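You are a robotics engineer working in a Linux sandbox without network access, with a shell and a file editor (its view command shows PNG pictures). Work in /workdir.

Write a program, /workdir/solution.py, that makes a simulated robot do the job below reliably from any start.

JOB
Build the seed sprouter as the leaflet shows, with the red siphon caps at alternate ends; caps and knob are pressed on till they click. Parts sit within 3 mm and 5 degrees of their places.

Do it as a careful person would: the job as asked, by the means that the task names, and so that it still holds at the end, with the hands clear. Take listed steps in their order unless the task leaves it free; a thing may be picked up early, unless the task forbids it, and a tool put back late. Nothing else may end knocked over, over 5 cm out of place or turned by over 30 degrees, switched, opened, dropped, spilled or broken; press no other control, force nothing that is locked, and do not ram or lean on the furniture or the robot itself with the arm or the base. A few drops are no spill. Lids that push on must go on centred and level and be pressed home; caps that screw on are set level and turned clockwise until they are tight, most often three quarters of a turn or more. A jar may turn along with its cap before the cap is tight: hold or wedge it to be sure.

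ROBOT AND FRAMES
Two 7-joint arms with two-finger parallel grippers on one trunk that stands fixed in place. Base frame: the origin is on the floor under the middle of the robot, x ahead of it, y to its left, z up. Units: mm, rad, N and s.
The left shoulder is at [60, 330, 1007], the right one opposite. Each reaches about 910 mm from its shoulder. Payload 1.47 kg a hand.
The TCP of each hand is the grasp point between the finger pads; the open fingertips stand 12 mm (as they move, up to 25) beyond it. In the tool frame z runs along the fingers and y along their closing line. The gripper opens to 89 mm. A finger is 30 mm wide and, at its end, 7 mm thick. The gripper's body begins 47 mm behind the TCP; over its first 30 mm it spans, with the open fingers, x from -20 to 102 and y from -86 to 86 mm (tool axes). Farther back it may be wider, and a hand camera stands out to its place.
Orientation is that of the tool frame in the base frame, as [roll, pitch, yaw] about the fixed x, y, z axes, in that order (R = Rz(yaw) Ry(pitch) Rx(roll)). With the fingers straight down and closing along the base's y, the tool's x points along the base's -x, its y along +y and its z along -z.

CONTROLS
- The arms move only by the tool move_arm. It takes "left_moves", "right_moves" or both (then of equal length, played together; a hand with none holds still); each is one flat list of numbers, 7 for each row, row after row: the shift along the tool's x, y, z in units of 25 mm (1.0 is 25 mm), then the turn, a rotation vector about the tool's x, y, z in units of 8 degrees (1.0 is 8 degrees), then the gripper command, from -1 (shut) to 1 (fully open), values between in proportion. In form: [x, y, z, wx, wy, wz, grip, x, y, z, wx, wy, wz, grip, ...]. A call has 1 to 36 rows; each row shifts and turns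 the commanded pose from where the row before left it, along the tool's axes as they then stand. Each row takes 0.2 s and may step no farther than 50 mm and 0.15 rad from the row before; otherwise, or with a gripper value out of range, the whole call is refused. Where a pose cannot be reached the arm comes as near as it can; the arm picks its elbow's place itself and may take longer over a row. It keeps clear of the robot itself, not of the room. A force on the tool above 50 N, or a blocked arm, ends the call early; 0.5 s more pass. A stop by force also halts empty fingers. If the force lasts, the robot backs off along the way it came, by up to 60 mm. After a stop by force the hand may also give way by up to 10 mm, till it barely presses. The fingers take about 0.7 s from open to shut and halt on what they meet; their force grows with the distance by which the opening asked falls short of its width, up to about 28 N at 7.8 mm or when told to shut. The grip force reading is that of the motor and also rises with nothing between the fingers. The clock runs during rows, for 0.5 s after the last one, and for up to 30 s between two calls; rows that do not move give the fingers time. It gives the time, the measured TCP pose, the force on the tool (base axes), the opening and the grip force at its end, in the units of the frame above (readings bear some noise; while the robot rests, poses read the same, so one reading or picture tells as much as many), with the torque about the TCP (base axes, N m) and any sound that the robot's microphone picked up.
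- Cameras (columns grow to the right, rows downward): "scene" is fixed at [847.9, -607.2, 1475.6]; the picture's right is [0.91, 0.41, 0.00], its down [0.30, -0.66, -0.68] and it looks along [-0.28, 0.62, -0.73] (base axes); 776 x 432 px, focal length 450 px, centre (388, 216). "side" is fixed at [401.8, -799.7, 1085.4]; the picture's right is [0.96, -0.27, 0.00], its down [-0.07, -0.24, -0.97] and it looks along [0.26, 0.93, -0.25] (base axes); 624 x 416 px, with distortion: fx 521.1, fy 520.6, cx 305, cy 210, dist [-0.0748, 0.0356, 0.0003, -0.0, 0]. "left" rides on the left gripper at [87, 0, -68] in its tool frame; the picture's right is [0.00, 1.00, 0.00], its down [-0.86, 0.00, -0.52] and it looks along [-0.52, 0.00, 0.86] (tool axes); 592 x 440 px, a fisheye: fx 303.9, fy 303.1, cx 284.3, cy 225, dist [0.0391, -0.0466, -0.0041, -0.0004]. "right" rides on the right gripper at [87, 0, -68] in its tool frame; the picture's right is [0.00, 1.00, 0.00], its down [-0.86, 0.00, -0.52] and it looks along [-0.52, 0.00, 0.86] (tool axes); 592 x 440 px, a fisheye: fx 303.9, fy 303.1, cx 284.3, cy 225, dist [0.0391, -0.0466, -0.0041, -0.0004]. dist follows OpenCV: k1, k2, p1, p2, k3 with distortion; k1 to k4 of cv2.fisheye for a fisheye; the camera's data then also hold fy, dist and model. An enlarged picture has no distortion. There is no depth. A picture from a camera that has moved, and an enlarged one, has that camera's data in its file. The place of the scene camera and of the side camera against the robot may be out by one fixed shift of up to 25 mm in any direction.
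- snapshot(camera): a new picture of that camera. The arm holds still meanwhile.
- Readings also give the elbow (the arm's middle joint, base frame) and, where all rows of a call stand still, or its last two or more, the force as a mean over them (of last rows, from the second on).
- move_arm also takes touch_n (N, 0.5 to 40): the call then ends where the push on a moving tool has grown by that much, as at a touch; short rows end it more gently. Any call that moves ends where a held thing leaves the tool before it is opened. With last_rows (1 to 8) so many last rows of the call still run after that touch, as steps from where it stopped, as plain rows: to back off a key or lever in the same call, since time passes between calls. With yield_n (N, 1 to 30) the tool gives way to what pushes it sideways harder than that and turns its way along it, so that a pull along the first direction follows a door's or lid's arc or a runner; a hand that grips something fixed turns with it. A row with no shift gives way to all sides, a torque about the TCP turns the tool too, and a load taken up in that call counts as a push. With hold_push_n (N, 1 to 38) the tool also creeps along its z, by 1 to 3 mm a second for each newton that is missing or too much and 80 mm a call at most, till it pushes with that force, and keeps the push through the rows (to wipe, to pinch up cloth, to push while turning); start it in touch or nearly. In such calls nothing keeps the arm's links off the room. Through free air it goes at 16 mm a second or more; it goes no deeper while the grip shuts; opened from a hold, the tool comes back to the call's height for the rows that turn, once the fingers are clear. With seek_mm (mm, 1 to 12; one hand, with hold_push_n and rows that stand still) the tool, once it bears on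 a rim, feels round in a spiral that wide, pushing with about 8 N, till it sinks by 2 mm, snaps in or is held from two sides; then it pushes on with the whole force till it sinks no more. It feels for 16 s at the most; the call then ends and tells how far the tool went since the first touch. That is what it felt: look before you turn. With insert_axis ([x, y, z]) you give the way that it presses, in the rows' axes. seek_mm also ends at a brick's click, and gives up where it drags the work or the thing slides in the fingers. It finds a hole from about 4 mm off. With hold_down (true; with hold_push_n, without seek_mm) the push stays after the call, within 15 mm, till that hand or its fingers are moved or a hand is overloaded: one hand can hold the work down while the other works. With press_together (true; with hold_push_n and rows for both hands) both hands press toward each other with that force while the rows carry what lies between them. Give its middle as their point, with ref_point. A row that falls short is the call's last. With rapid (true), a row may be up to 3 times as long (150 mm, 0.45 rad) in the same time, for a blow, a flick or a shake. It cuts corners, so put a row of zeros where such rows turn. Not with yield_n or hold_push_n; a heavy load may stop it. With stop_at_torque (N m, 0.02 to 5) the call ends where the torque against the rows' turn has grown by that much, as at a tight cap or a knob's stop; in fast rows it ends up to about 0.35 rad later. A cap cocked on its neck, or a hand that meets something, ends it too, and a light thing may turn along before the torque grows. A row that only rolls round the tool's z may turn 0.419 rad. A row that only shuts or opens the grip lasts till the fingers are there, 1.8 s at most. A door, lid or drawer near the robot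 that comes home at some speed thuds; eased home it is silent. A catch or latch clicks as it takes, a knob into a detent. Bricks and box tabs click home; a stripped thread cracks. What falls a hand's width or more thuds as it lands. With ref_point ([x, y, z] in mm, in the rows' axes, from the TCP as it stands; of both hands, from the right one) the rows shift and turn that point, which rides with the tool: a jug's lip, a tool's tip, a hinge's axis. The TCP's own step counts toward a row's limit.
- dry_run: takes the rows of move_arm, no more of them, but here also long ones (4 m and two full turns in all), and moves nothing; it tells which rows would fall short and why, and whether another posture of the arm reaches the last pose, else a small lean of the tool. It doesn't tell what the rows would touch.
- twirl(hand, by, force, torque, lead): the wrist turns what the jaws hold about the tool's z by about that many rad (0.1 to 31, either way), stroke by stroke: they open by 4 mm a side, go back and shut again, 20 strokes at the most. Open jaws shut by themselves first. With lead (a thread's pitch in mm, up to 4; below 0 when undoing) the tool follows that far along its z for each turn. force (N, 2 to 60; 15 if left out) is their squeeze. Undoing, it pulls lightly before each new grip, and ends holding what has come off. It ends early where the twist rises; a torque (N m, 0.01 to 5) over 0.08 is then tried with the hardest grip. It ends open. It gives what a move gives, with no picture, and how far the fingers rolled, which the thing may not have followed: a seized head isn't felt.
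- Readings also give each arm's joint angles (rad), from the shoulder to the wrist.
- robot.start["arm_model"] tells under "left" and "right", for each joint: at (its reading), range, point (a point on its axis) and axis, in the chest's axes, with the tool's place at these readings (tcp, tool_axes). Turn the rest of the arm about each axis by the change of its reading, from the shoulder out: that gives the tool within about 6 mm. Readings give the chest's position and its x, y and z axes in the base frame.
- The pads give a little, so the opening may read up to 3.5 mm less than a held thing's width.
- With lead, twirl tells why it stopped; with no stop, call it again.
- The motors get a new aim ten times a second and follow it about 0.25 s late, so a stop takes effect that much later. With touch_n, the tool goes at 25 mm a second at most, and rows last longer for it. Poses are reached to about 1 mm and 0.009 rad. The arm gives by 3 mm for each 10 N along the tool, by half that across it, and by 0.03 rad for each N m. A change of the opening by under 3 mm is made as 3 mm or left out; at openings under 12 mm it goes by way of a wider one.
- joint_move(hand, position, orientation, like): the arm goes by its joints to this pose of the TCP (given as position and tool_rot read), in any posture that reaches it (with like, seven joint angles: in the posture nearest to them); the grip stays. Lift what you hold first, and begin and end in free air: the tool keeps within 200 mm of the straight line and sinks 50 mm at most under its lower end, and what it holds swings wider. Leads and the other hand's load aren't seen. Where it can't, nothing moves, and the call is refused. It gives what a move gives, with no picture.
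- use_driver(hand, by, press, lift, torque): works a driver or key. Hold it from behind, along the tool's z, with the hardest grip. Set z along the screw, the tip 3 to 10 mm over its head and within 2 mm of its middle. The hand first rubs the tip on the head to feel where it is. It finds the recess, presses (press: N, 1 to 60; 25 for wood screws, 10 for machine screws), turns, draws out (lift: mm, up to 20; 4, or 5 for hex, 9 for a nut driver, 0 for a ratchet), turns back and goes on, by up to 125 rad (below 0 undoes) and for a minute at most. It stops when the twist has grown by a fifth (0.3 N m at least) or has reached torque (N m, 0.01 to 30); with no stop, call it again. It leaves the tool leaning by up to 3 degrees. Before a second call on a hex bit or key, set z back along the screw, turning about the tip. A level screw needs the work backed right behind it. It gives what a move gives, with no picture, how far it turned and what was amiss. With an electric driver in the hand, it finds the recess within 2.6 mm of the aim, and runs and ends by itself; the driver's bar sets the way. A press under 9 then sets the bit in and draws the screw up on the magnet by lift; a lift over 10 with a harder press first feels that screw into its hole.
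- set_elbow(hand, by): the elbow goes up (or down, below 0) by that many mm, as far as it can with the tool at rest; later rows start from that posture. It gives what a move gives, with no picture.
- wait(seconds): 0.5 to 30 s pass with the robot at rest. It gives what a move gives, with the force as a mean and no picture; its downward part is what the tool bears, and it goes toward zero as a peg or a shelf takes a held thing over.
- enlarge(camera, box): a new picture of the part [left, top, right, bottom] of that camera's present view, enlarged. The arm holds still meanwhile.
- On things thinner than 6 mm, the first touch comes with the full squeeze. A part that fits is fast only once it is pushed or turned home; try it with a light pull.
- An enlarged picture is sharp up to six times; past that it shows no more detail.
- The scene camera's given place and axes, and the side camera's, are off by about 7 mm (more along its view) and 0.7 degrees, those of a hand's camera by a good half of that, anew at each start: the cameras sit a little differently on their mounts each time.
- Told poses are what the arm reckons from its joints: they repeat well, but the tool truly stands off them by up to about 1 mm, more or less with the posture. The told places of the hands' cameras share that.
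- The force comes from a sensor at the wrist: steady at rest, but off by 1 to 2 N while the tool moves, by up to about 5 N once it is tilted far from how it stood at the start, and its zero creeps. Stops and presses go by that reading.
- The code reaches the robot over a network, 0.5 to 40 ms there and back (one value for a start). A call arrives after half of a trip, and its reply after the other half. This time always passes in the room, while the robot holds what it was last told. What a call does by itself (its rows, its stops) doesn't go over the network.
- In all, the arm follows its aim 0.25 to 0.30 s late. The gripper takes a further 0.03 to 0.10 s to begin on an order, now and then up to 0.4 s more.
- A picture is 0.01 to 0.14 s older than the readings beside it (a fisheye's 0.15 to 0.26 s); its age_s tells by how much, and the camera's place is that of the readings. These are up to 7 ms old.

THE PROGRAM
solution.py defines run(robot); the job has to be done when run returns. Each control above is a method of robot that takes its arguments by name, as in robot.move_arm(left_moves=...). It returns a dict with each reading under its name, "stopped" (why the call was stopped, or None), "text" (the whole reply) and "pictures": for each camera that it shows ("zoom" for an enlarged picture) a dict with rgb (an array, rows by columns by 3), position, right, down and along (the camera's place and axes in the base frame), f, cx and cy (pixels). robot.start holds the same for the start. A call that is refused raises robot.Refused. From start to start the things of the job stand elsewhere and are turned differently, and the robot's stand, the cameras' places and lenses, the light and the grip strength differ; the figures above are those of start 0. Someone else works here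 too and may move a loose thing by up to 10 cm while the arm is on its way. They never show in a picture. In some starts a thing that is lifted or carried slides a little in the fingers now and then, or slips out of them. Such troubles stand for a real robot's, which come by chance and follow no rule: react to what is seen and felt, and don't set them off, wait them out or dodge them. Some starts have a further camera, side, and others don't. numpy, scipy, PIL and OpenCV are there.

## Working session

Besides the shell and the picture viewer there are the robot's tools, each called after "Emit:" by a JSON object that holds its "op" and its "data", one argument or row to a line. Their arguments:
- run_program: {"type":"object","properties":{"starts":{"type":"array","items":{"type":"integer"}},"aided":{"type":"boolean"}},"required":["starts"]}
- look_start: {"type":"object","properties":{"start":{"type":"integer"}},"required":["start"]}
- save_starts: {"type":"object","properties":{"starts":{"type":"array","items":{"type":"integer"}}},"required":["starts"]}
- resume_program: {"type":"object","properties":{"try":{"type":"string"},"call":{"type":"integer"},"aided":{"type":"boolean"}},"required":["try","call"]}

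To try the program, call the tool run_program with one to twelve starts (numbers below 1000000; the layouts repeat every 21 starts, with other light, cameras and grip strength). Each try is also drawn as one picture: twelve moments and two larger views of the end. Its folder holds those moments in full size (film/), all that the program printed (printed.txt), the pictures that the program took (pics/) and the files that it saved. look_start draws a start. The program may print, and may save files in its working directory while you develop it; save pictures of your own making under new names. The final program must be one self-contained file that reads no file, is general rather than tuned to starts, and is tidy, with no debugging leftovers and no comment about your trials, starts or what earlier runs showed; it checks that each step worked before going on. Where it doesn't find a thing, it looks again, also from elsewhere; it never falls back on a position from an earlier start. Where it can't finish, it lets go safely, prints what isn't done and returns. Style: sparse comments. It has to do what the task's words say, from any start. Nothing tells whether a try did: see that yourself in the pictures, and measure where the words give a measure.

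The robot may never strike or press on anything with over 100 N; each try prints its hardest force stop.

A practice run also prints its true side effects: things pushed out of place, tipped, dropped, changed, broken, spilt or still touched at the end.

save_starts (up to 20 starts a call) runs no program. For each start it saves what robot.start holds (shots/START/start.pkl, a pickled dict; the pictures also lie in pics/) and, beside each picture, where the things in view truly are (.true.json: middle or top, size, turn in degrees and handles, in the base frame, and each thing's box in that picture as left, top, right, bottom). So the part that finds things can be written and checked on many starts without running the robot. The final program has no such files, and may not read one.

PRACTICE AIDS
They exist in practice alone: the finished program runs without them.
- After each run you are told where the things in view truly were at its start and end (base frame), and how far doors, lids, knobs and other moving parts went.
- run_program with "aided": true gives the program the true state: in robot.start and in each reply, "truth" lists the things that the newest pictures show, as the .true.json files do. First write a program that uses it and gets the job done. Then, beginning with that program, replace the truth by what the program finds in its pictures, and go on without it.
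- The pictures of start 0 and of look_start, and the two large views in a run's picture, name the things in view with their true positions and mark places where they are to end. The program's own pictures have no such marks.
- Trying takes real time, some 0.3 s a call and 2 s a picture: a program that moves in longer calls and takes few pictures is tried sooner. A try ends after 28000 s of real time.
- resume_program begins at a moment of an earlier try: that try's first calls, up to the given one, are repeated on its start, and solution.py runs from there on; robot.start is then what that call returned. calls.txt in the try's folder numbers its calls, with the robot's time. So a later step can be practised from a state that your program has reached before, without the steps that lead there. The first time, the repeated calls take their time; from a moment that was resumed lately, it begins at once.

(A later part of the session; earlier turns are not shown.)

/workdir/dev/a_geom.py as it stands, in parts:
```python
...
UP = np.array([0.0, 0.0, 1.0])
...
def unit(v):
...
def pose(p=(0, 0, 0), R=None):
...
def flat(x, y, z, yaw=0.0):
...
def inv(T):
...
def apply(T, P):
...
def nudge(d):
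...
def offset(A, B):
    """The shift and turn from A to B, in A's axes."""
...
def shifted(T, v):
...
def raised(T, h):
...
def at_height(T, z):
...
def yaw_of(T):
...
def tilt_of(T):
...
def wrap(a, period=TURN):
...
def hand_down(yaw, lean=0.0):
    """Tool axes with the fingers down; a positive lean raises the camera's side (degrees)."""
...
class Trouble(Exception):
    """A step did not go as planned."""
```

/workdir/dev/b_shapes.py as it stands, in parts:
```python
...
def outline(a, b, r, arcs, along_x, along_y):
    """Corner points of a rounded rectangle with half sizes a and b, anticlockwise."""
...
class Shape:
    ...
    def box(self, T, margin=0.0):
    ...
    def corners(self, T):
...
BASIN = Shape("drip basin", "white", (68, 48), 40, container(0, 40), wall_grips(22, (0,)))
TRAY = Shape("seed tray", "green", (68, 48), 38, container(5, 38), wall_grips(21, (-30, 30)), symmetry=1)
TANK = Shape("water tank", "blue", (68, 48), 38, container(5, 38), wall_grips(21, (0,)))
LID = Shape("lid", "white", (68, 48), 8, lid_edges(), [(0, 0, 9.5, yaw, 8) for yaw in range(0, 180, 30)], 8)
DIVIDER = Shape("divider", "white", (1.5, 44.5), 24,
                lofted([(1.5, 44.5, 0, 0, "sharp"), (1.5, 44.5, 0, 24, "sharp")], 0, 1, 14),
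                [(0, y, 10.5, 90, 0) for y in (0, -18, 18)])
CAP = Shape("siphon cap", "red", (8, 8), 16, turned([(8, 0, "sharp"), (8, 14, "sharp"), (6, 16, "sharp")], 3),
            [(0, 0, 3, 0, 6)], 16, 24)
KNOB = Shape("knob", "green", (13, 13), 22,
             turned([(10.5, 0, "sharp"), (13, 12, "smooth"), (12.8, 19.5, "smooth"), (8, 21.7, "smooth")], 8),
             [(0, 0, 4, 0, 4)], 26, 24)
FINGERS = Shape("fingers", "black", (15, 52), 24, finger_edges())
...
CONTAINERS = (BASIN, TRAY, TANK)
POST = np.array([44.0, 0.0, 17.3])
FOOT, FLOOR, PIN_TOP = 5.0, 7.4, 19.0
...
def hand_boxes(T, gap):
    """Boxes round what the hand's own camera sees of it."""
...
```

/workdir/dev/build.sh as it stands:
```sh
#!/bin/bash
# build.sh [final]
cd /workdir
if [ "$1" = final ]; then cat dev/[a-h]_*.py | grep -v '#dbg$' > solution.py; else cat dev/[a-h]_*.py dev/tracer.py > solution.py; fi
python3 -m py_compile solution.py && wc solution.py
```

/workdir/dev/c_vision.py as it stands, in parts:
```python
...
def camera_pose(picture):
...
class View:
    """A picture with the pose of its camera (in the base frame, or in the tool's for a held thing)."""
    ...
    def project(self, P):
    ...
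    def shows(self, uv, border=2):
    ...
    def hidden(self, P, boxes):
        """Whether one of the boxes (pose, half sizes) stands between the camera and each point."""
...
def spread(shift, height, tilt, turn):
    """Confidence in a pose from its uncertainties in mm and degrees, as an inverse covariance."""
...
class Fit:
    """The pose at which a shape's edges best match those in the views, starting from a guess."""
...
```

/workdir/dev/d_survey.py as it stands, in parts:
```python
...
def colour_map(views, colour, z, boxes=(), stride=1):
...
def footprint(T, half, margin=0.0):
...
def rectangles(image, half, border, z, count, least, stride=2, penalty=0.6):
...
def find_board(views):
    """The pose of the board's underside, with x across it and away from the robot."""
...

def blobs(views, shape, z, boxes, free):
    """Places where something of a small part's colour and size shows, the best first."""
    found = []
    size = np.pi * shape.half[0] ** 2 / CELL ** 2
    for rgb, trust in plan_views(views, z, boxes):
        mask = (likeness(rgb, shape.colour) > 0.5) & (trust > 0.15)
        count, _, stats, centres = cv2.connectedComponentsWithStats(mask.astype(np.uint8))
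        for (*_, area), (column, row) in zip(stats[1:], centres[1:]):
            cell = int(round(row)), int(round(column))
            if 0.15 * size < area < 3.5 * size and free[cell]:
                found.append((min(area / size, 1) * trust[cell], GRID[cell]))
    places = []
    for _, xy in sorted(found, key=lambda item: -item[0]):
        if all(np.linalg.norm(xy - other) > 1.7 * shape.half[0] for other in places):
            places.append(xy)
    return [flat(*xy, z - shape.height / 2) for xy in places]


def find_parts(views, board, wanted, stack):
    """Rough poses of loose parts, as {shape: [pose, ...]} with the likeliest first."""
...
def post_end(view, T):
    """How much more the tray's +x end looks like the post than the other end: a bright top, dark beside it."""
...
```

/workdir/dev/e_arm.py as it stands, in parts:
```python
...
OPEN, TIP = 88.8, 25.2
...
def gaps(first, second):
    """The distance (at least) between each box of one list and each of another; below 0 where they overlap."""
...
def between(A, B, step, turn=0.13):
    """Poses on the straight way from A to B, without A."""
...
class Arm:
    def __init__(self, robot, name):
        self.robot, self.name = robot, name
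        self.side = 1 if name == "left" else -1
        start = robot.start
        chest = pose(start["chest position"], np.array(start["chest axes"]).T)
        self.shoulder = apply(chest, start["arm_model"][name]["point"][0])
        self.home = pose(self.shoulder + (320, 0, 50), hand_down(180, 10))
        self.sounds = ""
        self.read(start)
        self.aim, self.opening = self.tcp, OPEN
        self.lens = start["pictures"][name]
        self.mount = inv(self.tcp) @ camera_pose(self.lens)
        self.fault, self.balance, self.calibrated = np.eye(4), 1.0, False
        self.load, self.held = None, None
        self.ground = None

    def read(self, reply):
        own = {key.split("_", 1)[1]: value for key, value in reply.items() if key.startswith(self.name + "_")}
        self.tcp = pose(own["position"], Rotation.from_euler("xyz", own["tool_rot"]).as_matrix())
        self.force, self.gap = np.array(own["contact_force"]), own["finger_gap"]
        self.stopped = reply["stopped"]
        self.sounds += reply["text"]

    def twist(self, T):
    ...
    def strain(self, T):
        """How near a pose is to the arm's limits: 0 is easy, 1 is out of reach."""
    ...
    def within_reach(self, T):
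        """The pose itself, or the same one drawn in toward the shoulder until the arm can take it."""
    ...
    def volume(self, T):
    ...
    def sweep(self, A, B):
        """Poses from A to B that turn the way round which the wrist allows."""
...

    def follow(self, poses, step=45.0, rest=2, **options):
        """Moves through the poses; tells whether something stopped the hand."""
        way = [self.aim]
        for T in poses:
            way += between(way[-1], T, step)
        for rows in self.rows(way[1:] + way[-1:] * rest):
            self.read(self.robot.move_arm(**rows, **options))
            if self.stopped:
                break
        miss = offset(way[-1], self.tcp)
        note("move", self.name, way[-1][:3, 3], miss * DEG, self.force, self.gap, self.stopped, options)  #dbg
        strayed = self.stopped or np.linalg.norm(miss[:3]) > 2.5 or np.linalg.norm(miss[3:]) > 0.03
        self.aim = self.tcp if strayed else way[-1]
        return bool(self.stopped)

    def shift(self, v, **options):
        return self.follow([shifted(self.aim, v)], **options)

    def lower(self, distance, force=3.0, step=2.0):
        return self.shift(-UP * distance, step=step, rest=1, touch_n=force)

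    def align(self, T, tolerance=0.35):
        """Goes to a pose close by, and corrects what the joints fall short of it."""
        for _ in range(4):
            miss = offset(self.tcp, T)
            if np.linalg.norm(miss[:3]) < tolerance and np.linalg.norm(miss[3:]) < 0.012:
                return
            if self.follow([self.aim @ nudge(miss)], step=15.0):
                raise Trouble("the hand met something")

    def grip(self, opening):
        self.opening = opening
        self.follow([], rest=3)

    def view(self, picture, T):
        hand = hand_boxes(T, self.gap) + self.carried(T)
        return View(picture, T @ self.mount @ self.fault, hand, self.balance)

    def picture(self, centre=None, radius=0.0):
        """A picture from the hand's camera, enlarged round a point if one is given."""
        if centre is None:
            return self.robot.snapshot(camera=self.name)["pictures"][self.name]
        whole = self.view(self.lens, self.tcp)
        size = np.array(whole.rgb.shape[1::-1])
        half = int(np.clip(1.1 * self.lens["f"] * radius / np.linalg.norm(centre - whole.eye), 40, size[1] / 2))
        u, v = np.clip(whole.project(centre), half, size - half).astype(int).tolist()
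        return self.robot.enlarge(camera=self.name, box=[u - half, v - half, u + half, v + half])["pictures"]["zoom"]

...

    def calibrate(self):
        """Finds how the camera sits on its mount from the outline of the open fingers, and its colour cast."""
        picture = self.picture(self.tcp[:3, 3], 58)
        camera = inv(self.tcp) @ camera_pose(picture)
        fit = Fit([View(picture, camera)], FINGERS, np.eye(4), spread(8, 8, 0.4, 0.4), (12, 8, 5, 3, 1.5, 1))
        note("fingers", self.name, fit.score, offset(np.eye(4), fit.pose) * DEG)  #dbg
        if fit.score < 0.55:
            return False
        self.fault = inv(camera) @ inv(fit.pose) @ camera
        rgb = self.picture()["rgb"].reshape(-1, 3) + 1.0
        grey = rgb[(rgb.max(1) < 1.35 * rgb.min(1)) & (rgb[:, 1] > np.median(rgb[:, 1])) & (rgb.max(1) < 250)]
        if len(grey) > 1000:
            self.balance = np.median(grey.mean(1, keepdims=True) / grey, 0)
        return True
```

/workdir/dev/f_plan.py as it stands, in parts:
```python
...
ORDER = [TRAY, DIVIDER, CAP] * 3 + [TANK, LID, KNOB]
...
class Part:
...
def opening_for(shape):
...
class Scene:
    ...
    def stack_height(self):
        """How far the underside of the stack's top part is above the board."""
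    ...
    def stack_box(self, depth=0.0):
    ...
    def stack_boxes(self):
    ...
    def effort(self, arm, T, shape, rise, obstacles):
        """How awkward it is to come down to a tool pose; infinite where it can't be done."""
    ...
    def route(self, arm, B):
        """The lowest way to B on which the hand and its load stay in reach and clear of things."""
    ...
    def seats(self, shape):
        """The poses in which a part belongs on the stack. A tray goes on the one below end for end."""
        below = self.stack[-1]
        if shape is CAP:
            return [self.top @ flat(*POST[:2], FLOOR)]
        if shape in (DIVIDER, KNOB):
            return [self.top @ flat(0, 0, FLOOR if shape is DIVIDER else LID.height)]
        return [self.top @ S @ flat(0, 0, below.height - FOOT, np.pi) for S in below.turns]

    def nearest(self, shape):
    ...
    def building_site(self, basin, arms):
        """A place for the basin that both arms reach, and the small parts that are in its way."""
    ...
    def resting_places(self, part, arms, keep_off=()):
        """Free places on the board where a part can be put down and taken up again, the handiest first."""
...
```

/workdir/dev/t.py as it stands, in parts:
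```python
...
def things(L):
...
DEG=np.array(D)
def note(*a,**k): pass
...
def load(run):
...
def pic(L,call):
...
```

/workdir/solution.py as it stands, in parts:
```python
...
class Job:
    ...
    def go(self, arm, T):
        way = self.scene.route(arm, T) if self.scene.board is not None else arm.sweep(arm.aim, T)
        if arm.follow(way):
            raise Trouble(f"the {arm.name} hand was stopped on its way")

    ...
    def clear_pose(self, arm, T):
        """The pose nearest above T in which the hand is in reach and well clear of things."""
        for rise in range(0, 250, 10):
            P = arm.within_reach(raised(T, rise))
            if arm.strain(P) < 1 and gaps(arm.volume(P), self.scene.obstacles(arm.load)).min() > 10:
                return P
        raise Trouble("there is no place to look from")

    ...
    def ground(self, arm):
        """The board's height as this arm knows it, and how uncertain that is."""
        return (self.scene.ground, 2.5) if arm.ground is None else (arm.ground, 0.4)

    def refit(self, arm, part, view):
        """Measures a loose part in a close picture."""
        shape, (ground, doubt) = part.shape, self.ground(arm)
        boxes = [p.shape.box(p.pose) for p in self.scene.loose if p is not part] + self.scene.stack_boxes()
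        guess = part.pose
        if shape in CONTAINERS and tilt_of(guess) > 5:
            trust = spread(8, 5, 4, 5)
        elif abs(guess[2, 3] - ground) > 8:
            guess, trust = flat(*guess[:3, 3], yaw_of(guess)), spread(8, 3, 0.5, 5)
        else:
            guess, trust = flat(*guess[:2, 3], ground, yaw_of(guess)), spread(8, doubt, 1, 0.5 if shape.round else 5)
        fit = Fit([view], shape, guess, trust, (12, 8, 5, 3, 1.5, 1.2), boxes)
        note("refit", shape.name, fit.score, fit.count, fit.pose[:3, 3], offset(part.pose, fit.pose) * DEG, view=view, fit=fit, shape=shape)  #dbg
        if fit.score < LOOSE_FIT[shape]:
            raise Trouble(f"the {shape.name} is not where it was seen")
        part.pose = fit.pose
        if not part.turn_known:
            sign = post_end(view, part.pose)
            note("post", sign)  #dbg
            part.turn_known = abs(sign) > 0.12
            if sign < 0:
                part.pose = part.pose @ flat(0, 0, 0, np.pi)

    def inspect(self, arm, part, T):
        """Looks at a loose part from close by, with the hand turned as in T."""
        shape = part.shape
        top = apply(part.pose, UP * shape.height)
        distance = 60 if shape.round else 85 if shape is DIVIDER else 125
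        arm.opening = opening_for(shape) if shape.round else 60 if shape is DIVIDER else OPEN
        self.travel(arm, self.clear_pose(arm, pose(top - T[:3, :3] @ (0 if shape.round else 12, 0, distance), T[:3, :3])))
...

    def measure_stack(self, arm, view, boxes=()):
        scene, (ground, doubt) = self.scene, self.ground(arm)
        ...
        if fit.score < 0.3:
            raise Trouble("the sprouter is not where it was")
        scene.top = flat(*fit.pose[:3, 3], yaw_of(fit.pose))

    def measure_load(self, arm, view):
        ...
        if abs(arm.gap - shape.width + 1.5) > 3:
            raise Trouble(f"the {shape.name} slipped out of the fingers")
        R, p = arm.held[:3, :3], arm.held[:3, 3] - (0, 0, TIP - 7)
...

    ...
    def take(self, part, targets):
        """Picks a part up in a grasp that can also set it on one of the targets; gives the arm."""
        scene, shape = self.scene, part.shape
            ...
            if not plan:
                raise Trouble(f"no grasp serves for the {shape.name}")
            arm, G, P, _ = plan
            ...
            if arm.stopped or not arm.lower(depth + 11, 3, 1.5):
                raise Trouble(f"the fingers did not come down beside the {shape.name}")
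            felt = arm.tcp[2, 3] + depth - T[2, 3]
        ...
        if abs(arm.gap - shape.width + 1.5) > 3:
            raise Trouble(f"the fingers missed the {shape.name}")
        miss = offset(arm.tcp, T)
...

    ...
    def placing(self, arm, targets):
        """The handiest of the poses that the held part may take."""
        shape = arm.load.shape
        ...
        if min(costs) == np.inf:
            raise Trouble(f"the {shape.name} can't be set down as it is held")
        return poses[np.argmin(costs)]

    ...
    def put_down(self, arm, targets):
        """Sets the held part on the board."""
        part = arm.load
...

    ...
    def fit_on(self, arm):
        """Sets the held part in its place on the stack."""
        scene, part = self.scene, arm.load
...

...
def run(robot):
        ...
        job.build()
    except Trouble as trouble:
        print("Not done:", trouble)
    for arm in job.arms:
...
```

```bash
cd /workdir; python3 - <<'E'
p='dev/b_shapes.py'; s=open(p).read()
s=s.replace('''(1.5, 44.5, 0, 24, "sharp")], 0, 1, 14)''','''(1.5, 44.5, 0, 24, "sharp")], 0, 3, 10)''')
open(p,'w').write(s)

p='dev/e_arm.py'; s=open(p).read()
s=s.replace('''        self.sounds = ""
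''','''        self.heard = ""
''').replace('''        self.sounds += reply["text"]
''','''        self.heard += str(reply.get("heard") or "")
        if reply.get("heard"): note("HEARD", reply["heard"])  #dbg
''')
a=s.index('    def follow('); b=s.index('    def shift(')
s=s[:a]+'''    def follow(self, poses, step=45.0, rest=2, **options):
        """Moves through the poses; tells whether something stopped the hand."""
        way = [self.aim]
        for T in poses:
            way += between(way[-1], T, step)
        for rows in self.rows(way[1:] + way[-1:] * rest):
            self.read(self.robot.move_arm(**rows, **options))
            if self.stopped:
                break
        self.aim = way[-1]
        if self.stopped:
            passed = [T for A, B in zip(way, way[1:] + way[-1:]) for T in between(A, B, step / 12, 0.02)]
            self.aim = min(passed, key=lambda T: np.linalg.norm(T[:3, 3] - self.tcp[:3, 3]))
        miss = offset(self.aim, self.tcp)
        note("move", self.name, way[-1][:3, 3], miss * DEG, self.force, self.gap, (self.stopped or "")[:70], options)  #dbg
        if (np.linalg.norm(miss[:3]) > 4 or np.linalg.norm(miss[3:]) > 0.04) and np.linalg.norm(self.force) < 3:
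            note("STRAYED")  #dbg
            self.aim = self.tcp
        return bool(self.stopped)

'''+s[b:]
a=s.index('    def align('); b=s.index('    def grip(')
s=s[:a]+'''    def align(self, T, tolerance=0.5):
        """Goes to a pose close by, and corrects what the joints fall short of it."""
        for _ in range(3):
            miss = offset(self.tcp, T)
            if np.linalg.norm(miss[:3] * (1, 1, 0.5)) < tolerance and np.linalg.norm(miss[3:]) < 0.012:
                return
            if self.follow([self.aim @ nudge(miss)], step=15.0):
                raise Trouble("the hand met something")

    def press(self, limit, done):
        """Presses down by steps, giving way sideways, until done() or the force is at its limit; then eases off."""
        rest = self.force
        for _ in range(25):
            push = self.force - rest
            if done() or push[2] > limit or self.stopped and push[2] > 0:
                break
            self.shift(np.r_[push[:2] / 3.5, -np.clip(limit / 8, 1, 2.5)], rest=1)
        reached = done()
        self.follow([pose(self.tcp[:3, 3], self.aim[:3, :3])], step=4.0)
        return reached or done()

'''.replace(" or self.stopped and push[2] > 0","")+s[b:]
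a=s.index('    def picture('); b=s.index('    def calibrate(')
s=s[:a]+'''    def picture(self, points=None, margin=0.0):
        """A picture from the hand's camera; enlarged to the points, with a margin in mm, if any are given."""
        if points is None:
            return self.robot.snapshot(camera=self.name)["pictures"][self.name]
        whole = self.view(self.lens, self.tcp)
        size = np.array(whole.rgb.shape[1::-1])
        uv = np.clip(whole.project(points), 0, size)
        half = np.ptp(uv, axis=0).max() / 2 + margin * self.lens["f"] / np.linalg.norm(points - whole.eye, axis=1).mean()
        half = int(np.clip(half, 38, size[1] / 2))
        u, v = np.clip((uv.min(0) + uv.max(0)) / 2, half, size - half).astype(int).tolist()
        return self.robot.enlarge(camera=self.name, box=[u - half, v - half, u + half, v + half])["pictures"]["zoom"]

    def look(self, points=None, margin=0.0):
        return self.view(self.picture(points, margin), self.tcp)

'''+s[b:]
s=s.replace('''        picture = self.picture(self.tcp[:3, 3], 58)
        camera = inv(self.tcp) @ camera_pose(picture)
''','''        picture = self.picture(apply(self.tcp, FINGERS.start), 8)
        camera = self.mount
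''')
s=s.replace('''        fit = Fit([View(picture, camera)], FINGERS''','''        fit = Fit([View(picture, self.mount)], FINGERS''').replace('''        camera = self.mount
''','').replace('''        self.fault = inv(camera) @ inv(fit.pose) @ camera
''','''        self.mount = inv(fit.pose) @ self.mount
''').replace('T @ self.mount @ self.fault','T @ self.mount').replace('self.fault, self.balance, self.calibrated = np.eye(4), 1.0, False','self.balance, self.calibrated = 1.0, False')
open(p,'w').write(s)
E
cat > /tmp/z.py <<'E'
exec(open('/workdir/dev/t.py').read())
L=load('007_start2')
def tcp_at(L,call,h):
    while True:
        r=L['calls'][call][2]
        if h+'_position' in r: return pose(r[h+'_position'],Rotation.from_euler('xyz',r[h+'_tool_rot']).as_matrix())
        call-=1
M={'left':[],'right':[]}
for i,(n,kw,r) in enumerate(L['calls']):
    if n in('enlarge','snapshot'):
        h=kw['camera']; p=pic(L,i); 
        m0=inv(pose(L['start'][h+'_position'],Rotation.from_euler('xyz',L['start'][h+'_tool_rot']).as_matrix()))@camera_pose(L['start']['pictures'][h])
        M[h].append(offset(m0,inv(tcp_at(L,i-1,h))@camera_pose(p))*D)
print(list(L['calls'][2][2].keys()))
for h in M: print(np.mean(M[h],0),np.std(M[h],0),np.abs(M[h]).max(0))
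E
python3 /tmp/z.py
```

```text
['stopped', 'text', '1.19 times; it has an f, cx and cy of its own', 'truth', 'pictures']
[-0.4   0.5   0.29 -0.01  0.04  0.  ] [0.27 0.19 0.2  0.04 0.04 0.04] [0.89 0.89 0.74 0.09 0.12 0.08]
[-0.39 -0.78 -0.39 -0.02  0.06  0.09] [0.42 0.16 0.18 0.04 0.04 0.03] [0.98 1.1  0.69 0.1  0.15 0.16]
```

```bash
cd /workdir; cat >> /tmp/z.py <<'E'
for i,(n,kw,r) in enumerate(L['calls']):
    if n in('enlarge','snapshot') and kw['camera']=='right':
        h='right'; p=pic(L,i); T=tcp_at(L,i-1,h)
        m0=inv(pose(L['start'][h+'_position'],Rotation.from_euler('xyz',L['start'][h+'_tool_rot']).as_matrix()))@camera_pose(L['start']['pictures'][h])
        e=camera_pose(p)[:3,3]-(T@m0)[:3,3]
        print(i,n,T[:3,3].round(),'%4.0f'%np.degrees(yaw_of(T@pose(R=np.diag([-1,1,-1.])))),'base',e,'tool',e@T[:3,:3],p['position'],p.get('age_s'))
print(L['start']['pictures']['right']['position'],L['start']['right_position'],L['start']['right_tool_rot'])
E
python3 /tmp/z.py | tail -42
```

```text
80 enlarge [ 730. -149.  831.] -180 base [1.06 0.76 0.2 ] tool [ 1.08 -0.76 -0.05] [ 807.4 -149.1  910.3] 0.193
82 enlarge [574.  68. 882.]  180 base [ 0.86  0.57 -0.19] tool [ 0.82 -0.57  0.3 ] [650.9  67.7 960.7] 0.207
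83 enlarge [574.  68. 882.]  180 base [ 0.76  0.67 -0.19] tool [ 0.72 -0.67  0.29] [650.8  67.8 960.7] 0.197
92 enlarge [536.  68. 900.]  180 base [ 0.6   0.87 -0.13] tool [ 0.57 -0.87  0.21] [612.8  68.2 979.2] 0.198
94 enlarge [645. -58. 832.]  135 base [1.08 0.3  0.17] tool [ 0.56 -0.98 -0.17] [ 706.7 -118.7  899.4] 0.189
96 enlarge [645. -57. 833.]  165 base [ 0.88  0.68 -0.12] tool [ 0.67 -0.88  0.12] [729.7 -79.3 899.6] 0.194
98 enlarge [646. -56. 814.]  165 base [0.87 0.46 0.3 ] tool [ 0.72 -0.67 -0.31] [730.1 -78.4 881.4] 0.199
108 enlarge [645. -57. 814.]  165 base [0.76 0.46 0.07] tool [ 0.62 -0.64 -0.07] [728.6 -79.  882.8] 0.186
110 enlarge [577.  64. 870.]  -90 base [0.77 0.75 0.21] tool [ 0.74  0.77 -0.2 ] [577.8 150.  939. ] 0.189
111 enlarge [577.  64. 870.]  -90 base [0.77 0.75 0.21] tool [ 0.74  0.77 -0.2 ] [577.8 150.  939. ] 0.202
123 enlarge [518.  64. 926.]  -90 base [0.36 0.5  0.04] tool [ 0.5   0.36 -0.04] [518.8 150.3 993.8] 0.206
157 enlarge [ 710. -191.  865.] -180 base [ 0.91  0.96 -0.35] tool [ 0.87 -0.96  0.45] [ 787.  -188.6  942.8] 0.187
159 enlarge [ 730. -194.  824.] -180 base [ 0.99  0.58 -0.15] tool [ 0.97 -0.57  0.27] [ 808.1 -193.3  901.6] 0.179
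167 enlarge [ 730. -196.  834.]  180 base [0.83 0.85 0.22] tool [ 0.84 -0.86 -0.08] [ 806.1 -198.   913.5] 0.207
169 enlarge [575.  68. 916.]  180 base [1.12 0.32 0.29] tool [ 1.15 -0.32 -0.09] [648.7  67.2 998.6] 0.177
170 enlarge [575.  68. 916.]  180 base [1.12 0.22 0.29] tool [ 1.15 -0.22 -0.09] [648.7  67.1 998.6] 0.19
181 enlarge [534.  67. 937.]  180 base [ 1.14  0.81 -0.05] tool [ 1.11 -0.81  0.28] [ 606.6   66.  1019.6] 0.2
243 enlarge [ 721. -234.  865.] -180 base [ 1.02  0.52 -0.02] tool [ 1.02 -0.52 -0.01] [ 807.7 -228.8  933.2] 0.204
245 enlarge [ 735. -239.  822.] -180 base [ 0.78  0.79 -0.  ] tool [ 0.78 -0.78  0.01] [ 820.9 -237.9  891. ] 0.186
253 enlarge [ 734. -240.  831.]  180 base [1.   0.51 0.  ] tool [ 1.   -0.51  0.  ] [ 821.1 -239.9  898.9] 0.204
255 enlarge [580.  69. 948.]  179 base [0.91 0.48 0.2 ] tool [ 0.9  -0.49 -0.2 ] [ 666.7   68.  1016.3] 0.177
256 enlarge [580.  69. 948.]  179 base [1.01 0.38 0.2 ] tool [ 1.01 -0.39 -0.2 ] [ 666.8   67.9 1016.3] 0.19
271 enlarge [ 581.   68. 1006.]  179 base [ 1.09  0.59 -0.  ] tool [ 1.08 -0.6   0.01] [ 667.8   67.  1074.6] 0.202
273 enlarge [ 636. -105.  831.] -150 base [0.67 0.81 0.21] tool [ 0.98 -0.37 -0.21] [710.8 -62.  898.8] 0.195
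275 enlarge [ 636. -105.  813.] -150 base [0.56 0.87 0.11] tool [ 0.92 -0.48 -0.11] [711.5 -61.3 880.1] 0.194
285 enlarge [ 635. -105.  814.] -150 base [ 0.57  0.8  -0.23] tool [ 0.89 -0.41  0.24] [710.1 -61.6 882. ] 0.178
287 enlarge [579.  64. 937.]  -90 base [ 0.48  0.87 -0.14] tool [0.87 0.48 0.15] [ 580.1  150.2 1004.9] 0.191
288 enlarge [579.  64. 937.]  -90 base [ 0.48  0.87 -0.04] tool [0.87 0.48 0.05] [ 580.1  150.2 1005. ] 0.205
304 enlarge [521.  65. 991.]  -90 base [ 0.49  0.62 -0.27] tool [0.62 0.49 0.27] [ 522.7  151.2 1059.4] 0.185
335 enlarge [693. -72. 921.] -150 base [ 0.36  0.7  -0.08] tool [ 0.62 -0.42  0.25] [ 749.4  -39.4 1009.7] 0.205
337 snapshot [732. -47. 823.] -150 base [0.81 0.86 0.08] tool [ 1.11 -0.34  0.22] [789.  -12.9 910.9] 0.207
346 snapshot [734. -47. 834.] -150 base [0.62 0.96 0.36] tool [ 1.08 -0.52 -0.08] [789.8 -13.  923.4] 0.205
348 enlarge [ 482.   79. 1031.] -150 base [0.71 0.79 0.22] tool [ 1.03 -0.32  0.08] [ 538.8  110.7 1119.9] 0.184
349 snapshot [ 482.   79. 1031.] -150 base [0.71 0.79 0.22] tool [ 1.03 -0.32  0.08] [ 538.8  110.7 1119.9] 0.197
364 enlarge [ 518.  100. 1011.] -150 base [ 0.59  0.71 -0.09] tool [ 0.81 -0.32  0.32] [ 573.8  132.9 1099.7] 0.205
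366 enlarge [ 749. -290.  840.] -165 base [0.58 0.99 0.09] tool [ 0.81 -0.81  0.03] [ 822.9 -269.6  919. ] 0.191
368 enlarge [ 758. -286.  818.] -165 base [0.8  0.45 0.05] tool [ 0.89 -0.23  0.1 ] [ 830.5 -268.1  899.1] 0.203
378 enlarge [ 758. -287.  816.] -165 base [0.78 0.69 0.14] tool [ 0.94 -0.47  0.01] [ 831.2 -267.3  896.7] 0.207
380 enlarge [ 510.   81. 1027.] -135 base [ 0.47  0.87 -0.1 ] tool [ 0.93 -0.28  0.22] [ 564.2  135.5 1105.7] 0.176
381 enlarge [ 510.   81. 1027.] -135 base [0.57 0.77 0.  ] tool [ 0.94 -0.14  0.12] [ 564.3  135.4 1105.8] 0.2
397 enlarge [ 554.   39. 1036.] -135 base [0.62 0.62 0.02] tool [0.87 0.   0.1 ] [ 608.1   93.3 1114.9] 0.193
[ 367.8 -236.  1068.2] [453.8, -236.4, 1000.3] [3.142, -0.002, 3.141]
```

```bash
cd /workdir; cat > dev/g_job.py <<'E'


# The job.

OVERLOOKS = ((-110, -340), (-10, -220), (-110, -80), (-110, 80), (0, 200), (-110, 340), (0, 450))
GOOD_FIT = {BASIN: 0.4, TRAY: 0.4, TANK: 0.4, LID: 0.35, DIVIDER: 0.28, CAP: 0.35, KNOB: 0.3}
DITHER = ((0, 0, 0), (0, 0, 0), (1.3, 0, 0), (-1.3, 0, 0), (0, 1.3, 0), (0, -1.3, 0))


class Job:
    def __init__(self, robot):
        self.robot = robot
        self.arms = [Arm(robot, "right"), Arm(robot, "left")]
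        self.scene = Scene()
        self.done = []

    # Moving.

    def go(self, arm, T):
        way = self.scene.route(arm, T) if self.scene.board is not None else arm.sweep(arm.aim, T)
        if arm.follow(way):
            raise Trouble(f"the {arm.name} hand was stopped on its way")

    def travel(self, arm, T):
        for other in self.arms:
            if other is not arm and np.linalg.norm(other.aim[:3, 3] - other.home[:3, 3]) > 20:
                self.go(other, other.home)
        self.go(arm, T)

    def clear_pose(self, arm, T):
        """The pose nearest above T in which the hand is in reach and well clear of things."""
        for rise in range(0, 250, 10):
            P = arm.within_reach(raised(T, rise))
            if arm.strain(P) < 1 and gaps(arm.volume(P), self.scene.obstacles(arm.load)).min() > 10:
                return P
        raise Trouble("there is no place to look from")

    # Looking.

    def overlook(self, x, y):
        arm = self.arms[int(y > 40)]
        R = hand_down(180, 31)
        arm.opening = OPEN
        self.travel(arm, arm.within_reach(pose((x, y, 1130) - R @ arm.mount[:3, 3], R)))
        if not arm.calibrated:
            arm.calibrated = arm.calibrate()
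        return arm.look()

    def survey(self):
        """Looks the table over and finds the stack and the parts that are still to be fitted."""
        scene, views = self.scene, []
        if scene.board is None:
            views = [self.overlook(600, 300), self.overlook(600, -200)]
            scene.board = find_board(views)
        for x, y in OVERLOOKS:
            x, y, _ = apply(scene.board, (x, y, 0))
            if all(np.linalg.norm(view.eye[:2] - (x, y)) > 60 for view in views):
                views.append(self.overlook(x, y))
        if scene.stack:
            scene.top = find_stack(views, scene.stack[-1], scene.top)
        wanted = Counter([BASIN, *ORDER]) - Counter(self.done)
        found = find_parts(views, scene.board, wanted, scene.stack_box() if scene.stack else None)
        scene.loose = [Part(shape, T) for shape, poses in found.items() for T in poses[:wanted[shape]]]
        note("survey", scene.board[:3, 3], {s.name: [T[:3, 3].round() for T in v] for s, v in found.items()})  #dbg
        if not scene.holders:
            scene.holders = [(at_height(T, scene.ground + 4), np.array([6.0, 38, 4])) for T in found[DIVIDER][:3]]

    def ground(self, arm):
        """The board's height as this arm knows it, and how uncertain that is."""
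        return (self.scene.ground, 2.5) if arm.ground is None else (arm.ground, 0.4)

    def refit(self, arm, part, view):
        """Measures a loose part in a close picture."""
        shape, (ground, doubt) = part.shape, self.ground(arm)
        boxes = [p.shape.box(p.pose) for p in self.scene.loose if p is not part] + self.scene.stack_boxes()
        guess = part.pose
        if shape in CONTAINERS and tilt_of(guess) > 5:
            trust = spread(8, 5, 4, 5)
        elif abs(guess[2, 3] - ground) > 8:
            guess, trust = flat(*guess[:3, 3], yaw_of(guess)), spread(8, 3, 0.5, 5)
        else:
            guess, trust = flat(*guess[:2, 3], ground, yaw_of(guess)), spread(8, doubt, 0.5, 0.5 if shape.round else 5)
        fit = Fit([view], shape, guess, trust, (12, 8, 5, 3, 1.5, 1.2), boxes)
        note("refit", shape.name, fit.score, fit.count, fit.pose[:3, 3], offset(part.pose, fit.pose) * DEG, view=view, fit=fit, shape=shape)  #dbg
        if fit.score < GOOD_FIT[shape]:
            raise Trouble(f"the {shape.name} is not where it was seen")
        part.pose = fit.pose
        if not part.turn_known:
            sign = post_end(view, part.pose)
            note("post", sign)  #dbg
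            part.turn_known = abs(sign) > 0.12
            if sign < 0:
                part.pose = part.pose @ flat(0, 0, 0, np.pi)

    def inspect(self, arm, part, T):
        """Looks at a loose part from close by, with the hand turned as in T."""
        shape = part.shape
        top = apply(part.pose, UP * shape.height)
        distance = 60 if shape.round else 85 if shape is DIVIDER else 125
        arm.opening = opening_for(shape) if shape.round else 60 if shape is DIVIDER else OPEN
        self.travel(arm, self.clear_pose(arm, pose(top - T[:3, :3] @ (0 if shape.round else 12, 0, distance), T[:3, :3])))
        self.refit(arm, part, arm.look(shape.corners(part.pose), 14))

    def look_at_stack(self, arm, near):
        """A picture from a place near a pose from which the stack's top shows past the load."""
        scene = self.scene
        rim = apply(scene.top, np.c_[outline(68, 48, 0, 0, 8, 6), np.full(28, scene.stack[-1].height)])
        best = -1, None
        for x, y, z in itertools.product((0, -40, -80, 40), (0, -60, 60, -120, 120), (0, 40)):
            T = raised(shifted(near, unit(near[:3, :2].T * (1, 1, 0)).T @ (x, y)), z)
            if arm.strain(T) < 0.97 and gaps(arm.volume(T), scene.obstacles(arm.load)).min() > 8:
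                view = arm.view(arm.lens, T)
                seen = view.shows(view.project(rim), 25) & ~view.hidden(rim, view.hand)
                best = max(best, (seen.mean() - np.linalg.norm((x, y, z)) / 400, T), key=lambda option: option[0])
        self.travel(arm, near if best[1] is None else best[1])
        return arm.look(rim, 10)

    def fit_top(self, arm, view, height=0.3, tilt=0.3):
        scene, (ground, doubt) = self.scene, self.ground(arm)
        guess = flat(*scene.top[:2, 3], ground + scene.stack_height(), yaw_of(scene.top))
        fit = Fit([view], scene.stack[-1], guess, spread(5, doubt + height, tilt, 3), (8, 5, 3, 1.5, 1.2))
        note("stack", scene.stack[-1].name, fit.score, fit.count, fit.pose[:3, 3], offset(scene.top, fit.pose) * DEG, view=view, fit=fit, shape=scene.stack[-1])  #dbg
        if fit.score < 0.3:
            raise Trouble("the sprouter is not where it was")
        return fit.pose

    def measure_load(self, arm, suspicious=False):
        """Measures how the held part sits between the pads; a small slide needs clear evidence."""
        shape = arm.load.shape
        if not arm.holds(shape):
            raise Trouble(f"the {shape.name} slipped out of the fingers")
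        guess = arm.tcp @ arm.held
        view = arm.look() if shape.half[0] > 20 else arm.look(shape.corners(guess), 6)
        view.hand = hand_boxes(arm.tcp, shape.width - 1)
        R, p = arm.held[:3, :3], arm.held[:3, 3] - (0, 0, TIP - 7)
        carry = np.block([[R, np.cross(p, R.T).T], [0 * R, R]])
        fits = [Fit([view], shape, guess, carry.T @ np.diag(np.r_[x, 0.4, z, np.radians([0.7, pitch, 0.7])] ** -2.0) @ carry, reaches)
                for x, z, pitch, reaches in ((0.7, 0.3, 0.8, (2, 1.5, 1)), (4, 4, 9, (10, 7, 5, 3, 1.5, 1)))]
        for fit in fits: note("load", shape.name, fit.score, fit.merit, fit.count, arm.gap, offset(np.eye(4), pose((0, 0, 7 - TIP)) @ inv(arm.tcp) @ fit.pose @ inv(arm.held) @ pose((0, 0, TIP - 7))) * DEG, view=view, fit=fit, shape=shape)  #dbg
        slid = fits[1].merit > fits[0].merit * (1 if suspicious else 1.2) + 2
        if slid: note("SLID")  #dbg
        arm.held = inv(arm.tcp) @ fits[int(slid)].pose

    # Handling.

    def take(self, part, targets):
        """Picks a part up in a grasp that can also set it on one of the targets; gives the arm."""
        scene, shape = self.scene, part.shape
        looked = None
        for attempt in range(4):
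            plan = scene.plan(part, targets, self.arms)[1]
            if not plan:
                raise Trouble(f"no grasp serves for the {shape.name}")
            arm, G, P, _ = plan
            turn = np.linalg.norm(offset(arm.tcp, P @ G)[3:])
            if looked is arm and part.turn_known and (shape in CONTAINERS or turn < 0.6):
                break
            self.inspect(arm, part, P @ G)
            looked = arm
        G = inv(part.pose) @ P @ G
        note("take", shape.name, arm.name, 180 - tilt_of(G), (part.pose @ G)[:3, 3])  #dbg
        arm.opening = opening_for(shape)
        rise = 30
        self.travel(arm, raised(part.pose @ G, rise))
        view = arm.look() if shape.half[0] > 20 else arm.look(shape.corners(part.pose), 6)
        self.refit(arm, part, view)
        T = part.pose @ G
        arm.align(raised(T, rise), 0.8)
        if shape.round or shape is LID:
            depth = shape.grips[0][2] - (LID.height if shape is LID else 0)
            if arm.lower(rise - 5, 6, 5) or not arm.lower(depth + 11, 3, 1.5):
                raise Trouble(f"the fingers did not come down beside the {shape.name}")
            felt = arm.tcp[2, 3] + depth - T[2, 3]
            note("felt", felt, part.pose[2, 3] + felt, arm.force)  #dbg
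            if shape is CAP and abs(part.pose[2, 3] - scene.ground) < 6:
                arm.ground = part.pose[2, 3] + felt
                self.refit(arm, part, view)
            T = at_height(part.pose @ G, T[2, 3] + felt)
            arm.align(T, 0.8)
        elif arm.lower(rise, 6, 5):
            raise Trouble(f"the fingers did not come down beside the {shape.name}")
        arm.grip(0)
        note("gripped", arm.gap, arm.force, offset(T, arm.tcp) * DEG)  #dbg
        if not arm.holds(shape):
            raise Trouble(f"the fingers missed the {shape.name}")
        miss = offset(arm.tcp, part.pose @ G)
        arm.load, arm.held = part, nudge(miss * (1, 0, 1, 0, 1, 0)) @ inv(G)
        arm.shift(UP * (30 if shape.round else 40), step=10)
        self.measure_load(arm)  #dbg
        return arm

    def placing(self, arm, targets):
        """The handiest of the poses that the held part may take."""
        shape = arm.load.shape
        obstacles = self.scene.obstacles(arm.load)
        poses = [T @ S for T in targets for S in shape.turns]
        costs = [self.scene.effort(arm, T @ inv(arm.held), shape, 45, obstacles) for T in poses]
        if min(costs) == np.inf:
            raise Trouble(f"the {shape.name} can't be set down as it is held")
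        return poses[np.argmin(costs)]

    def let_go(self, arm, rise):
        shape = arm.load.shape
        arm.load = None
        arm.grip(opening_for(shape))
        arm.shift(UP * rise, step=10)

    def put_down(self, arm, targets):
        """Sets the held part on the board."""
        part = arm.load
        Q = self.placing(arm, targets)
        self.travel(arm, raised(Q @ inv(arm.held), 25))
        self.measure_load(arm)
        arm.align(raised(Q @ inv(arm.held), 12), 1.0)
        arm.lower(24)
        part.pose = arm.tcp @ arm.held
        note("put", part.pose[:3, 3], arm.force)  #dbg
        self.let_go(arm, 35)

    def insert(self, arm, T, hover):
        """Lowers the held part onto its seat, the tool ending in T; tells whether it went home."""
        shape = arm.load.shape
        entry = {CAP: 15, DIVIDER: 34, KNOB: 15}.get(shape, 10)
        self.travel(arm, raised(T, hover))
        arm.align(raised(T, hover), 1.0)
        if arm.lower(hover - entry, 5, 5):
            return False
        arm.align(raised(T, entry))
        arm.heard = ""

        def seated():
            return arm.tcp[2, 3] - T[2, 3] < (3.5 if shape.round else 2)

        def clicked():
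            return "snap" in arm.heard or "click" in arm.heard

        touched = arm.lower(entry + 7, 4, 1.5)
        note("touch", shape.name, arm.tcp[:3, 3] - T[:3, 3], arm.force)  #dbg
        if not (touched and (seated() or arm.press(12 if shape.round else 5, seated))):
            return False
        home = not shape.round or arm.press(34, clicked)
        note("pressed", shape.name, home, arm.tcp[:3, 3] - T[:3, 3], arm.force)  #dbg
        return home

    def fit_on(self, arm):
        """Sets the held part in its place on the stack."""
        scene, part = self.scene, arm.load
        shape = part.shape
        hover = {CAP: 45, DIVIDER: 48, KNOB: 28}.get(shape, 30)
        for attempt, dither in enumerate(DITHER):
            Q = self.placing(arm, scene.seats(shape))
            seat = inv(scene.top) @ Q
            top = self.fit_top(arm, self.look_at_stack(arm, raised(Q @ inv(arm.held), hover)))
            scene.top = flat(*top[:3, 3], yaw_of(top))
            self.measure_load(arm, attempt > 0)
            T = scene.top @ seat @ inv(arm.held) @ pose(dither)
            if self.insert(arm, T, hover):
                break
            note("RETRY")  #dbg
            arm.follow([at_height(arm.aim, T[2, 3] + hover)], step=10)
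        else:
            raise Trouble(f"the {shape.name} does not go home")
        if not arm.holds(shape):
            raise Trouble(f"the {shape.name} slipped out of the fingers")
        self.let_go(arm, hover)
        scene.loose.remove(part)
        self.done.append(shape)
        if shape in (TRAY, TANK, LID):
            scene.top = scene.top @ seat
            scene.stack.append(shape)
        view = self.look_at_stack(arm, raised(arm.aim, 20))
        if shape in (TRAY, TANK, LID):
            self.fit_top(arm, view, 3, 3)
        else:
            top = self.fit_top(arm, view)
            fit = Fit([view], shape, top @ seat, spread(1.5, 1.5, 1, 1), (4, 2, 1.2), scene.stack_boxes()[1:])
            note("check", shape.name, fit.score, fit.count, offset(top @ seat, fit.pose) * DEG, view=view, fit=fit, shape=shape)  #dbg

    # The steps.

    def set_up_basin(self):
        scene = self.scene
        basin = next((part for part in scene.loose if part.shape is BASIN), None)
        if not basin:
            raise Trouble("the drip basin is not in sight")
        site, in_way = scene.building_site(basin, self.arms)
        for part in in_way:
            places = scene.resting_places(part, self.arms, [BASIN.box(site)])
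            self.put_down(self.take(part, places), places)
        self.put_down(self.take(basin, [site]), [site])
        scene.loose.remove(basin)
        scene.stack, scene.top = [BASIN], flat(*basin.pose[:3, 3], yaw_of(basin.pose))
        self.done.append(BASIN)

    def add(self, shape):
        scene = self.scene
        parts = scene.nearest(shape)
        if not parts:
            raise Trouble(f"no {shape.name} is in sight")
        self.fit_on(self.take(parts[0], scene.seats(shape)))

    def free_hands(self):
        for arm in self.arms:
            if arm.load and arm.holds(arm.load.shape):
                self.put_down(arm, [arm.load.pose])
            arm.load = None
            if arm.aim[2, 3] < 1000:
                arm.grip(max(arm.gap, arm.opening) + 8 if arm.opening < 80 else OPEN)
                arm.follow([arm.within_reach(raised(arm.aim, 40))], step=10)

    def build(self):
        steps = [BASIN, *ORDER]
        failures, known = 0, False
        while len(self.done) < len(steps):
            shape, before = steps[len(self.done)], len(self.done)
            try:
                if not known:
                    self.free_hands()
                    self.survey()
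                known = False
                self.set_up_basin() if shape is BASIN else self.add(shape)
                failures, known = 0, True
            except Trouble as trouble:
                note("TROUBLE", trouble)  #dbg
                print("trouble:", trouble)  #dbg
                failures += 1
                if failures > 3:
                    raise


def run(robot):
    job = Job(robot)
    try:
        job.build()
    except Trouble as trouble:
        print("Not done:", trouble)
    job.free_hands()
    for arm in job.arms:
        job.go(arm, arm.home)
E
python3 - <<'E'
p='/workdir/dev/e_arm.py'; s=open(p).read()
s=s.replace('''    def view(self''','''    def holds(self, shape):
        return -min(2.0, shape.width / 2) < self.gap - shape.width < 1.5

    def view(self''')
open(p,'w').write(s)
p='/workdir/dev/d_survey.py'; s=open(p).read()
s=s.replace('''def blobs(''','''def find_stack(views, shape, last):
    """The pose of the stack's top part, near where it last stood and turned about the same way."""
    z = last[2, 3]
    image = colour_map(views, shape.colour, z + 0.8 * shape.height) * footprint(last, shape.half, 130)
    guesses = [last, *rectangles(image, shape.half[:2], 16, z, 2, 0.2)]
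    fit = max((Fit(views, shape, T, spread(12, 1.5, 0.5, 8), (14, 9, 6, 4, 3)) for T in guesses), key=lambda fit: fit.score)
    note("find_stack", fit.score, fit.pose[:3, 3])  #dbg
    if fit.score < 0.25:
        raise Trouble("the sprouter is not in sight")
    return flat(*fit.pose[:2, 3], z, yaw_of(last) + wrap(yaw_of(fit.pose) - yaw_of(last), np.pi))


def blobs(''')
open(p,'w').write(s)
p='/workdir/dev/f_plan.py'; s=open(p).read()
s=s.replace("return [self.top @ flat(*POST[:2], FLOOR)]","return [self.top @ flat(*POST[:2], FLOOR - 0.6)]")
open(p,'w').write(s)
E
dev/build.sh
```

```text
 1330  8051 62200 solution.py
```

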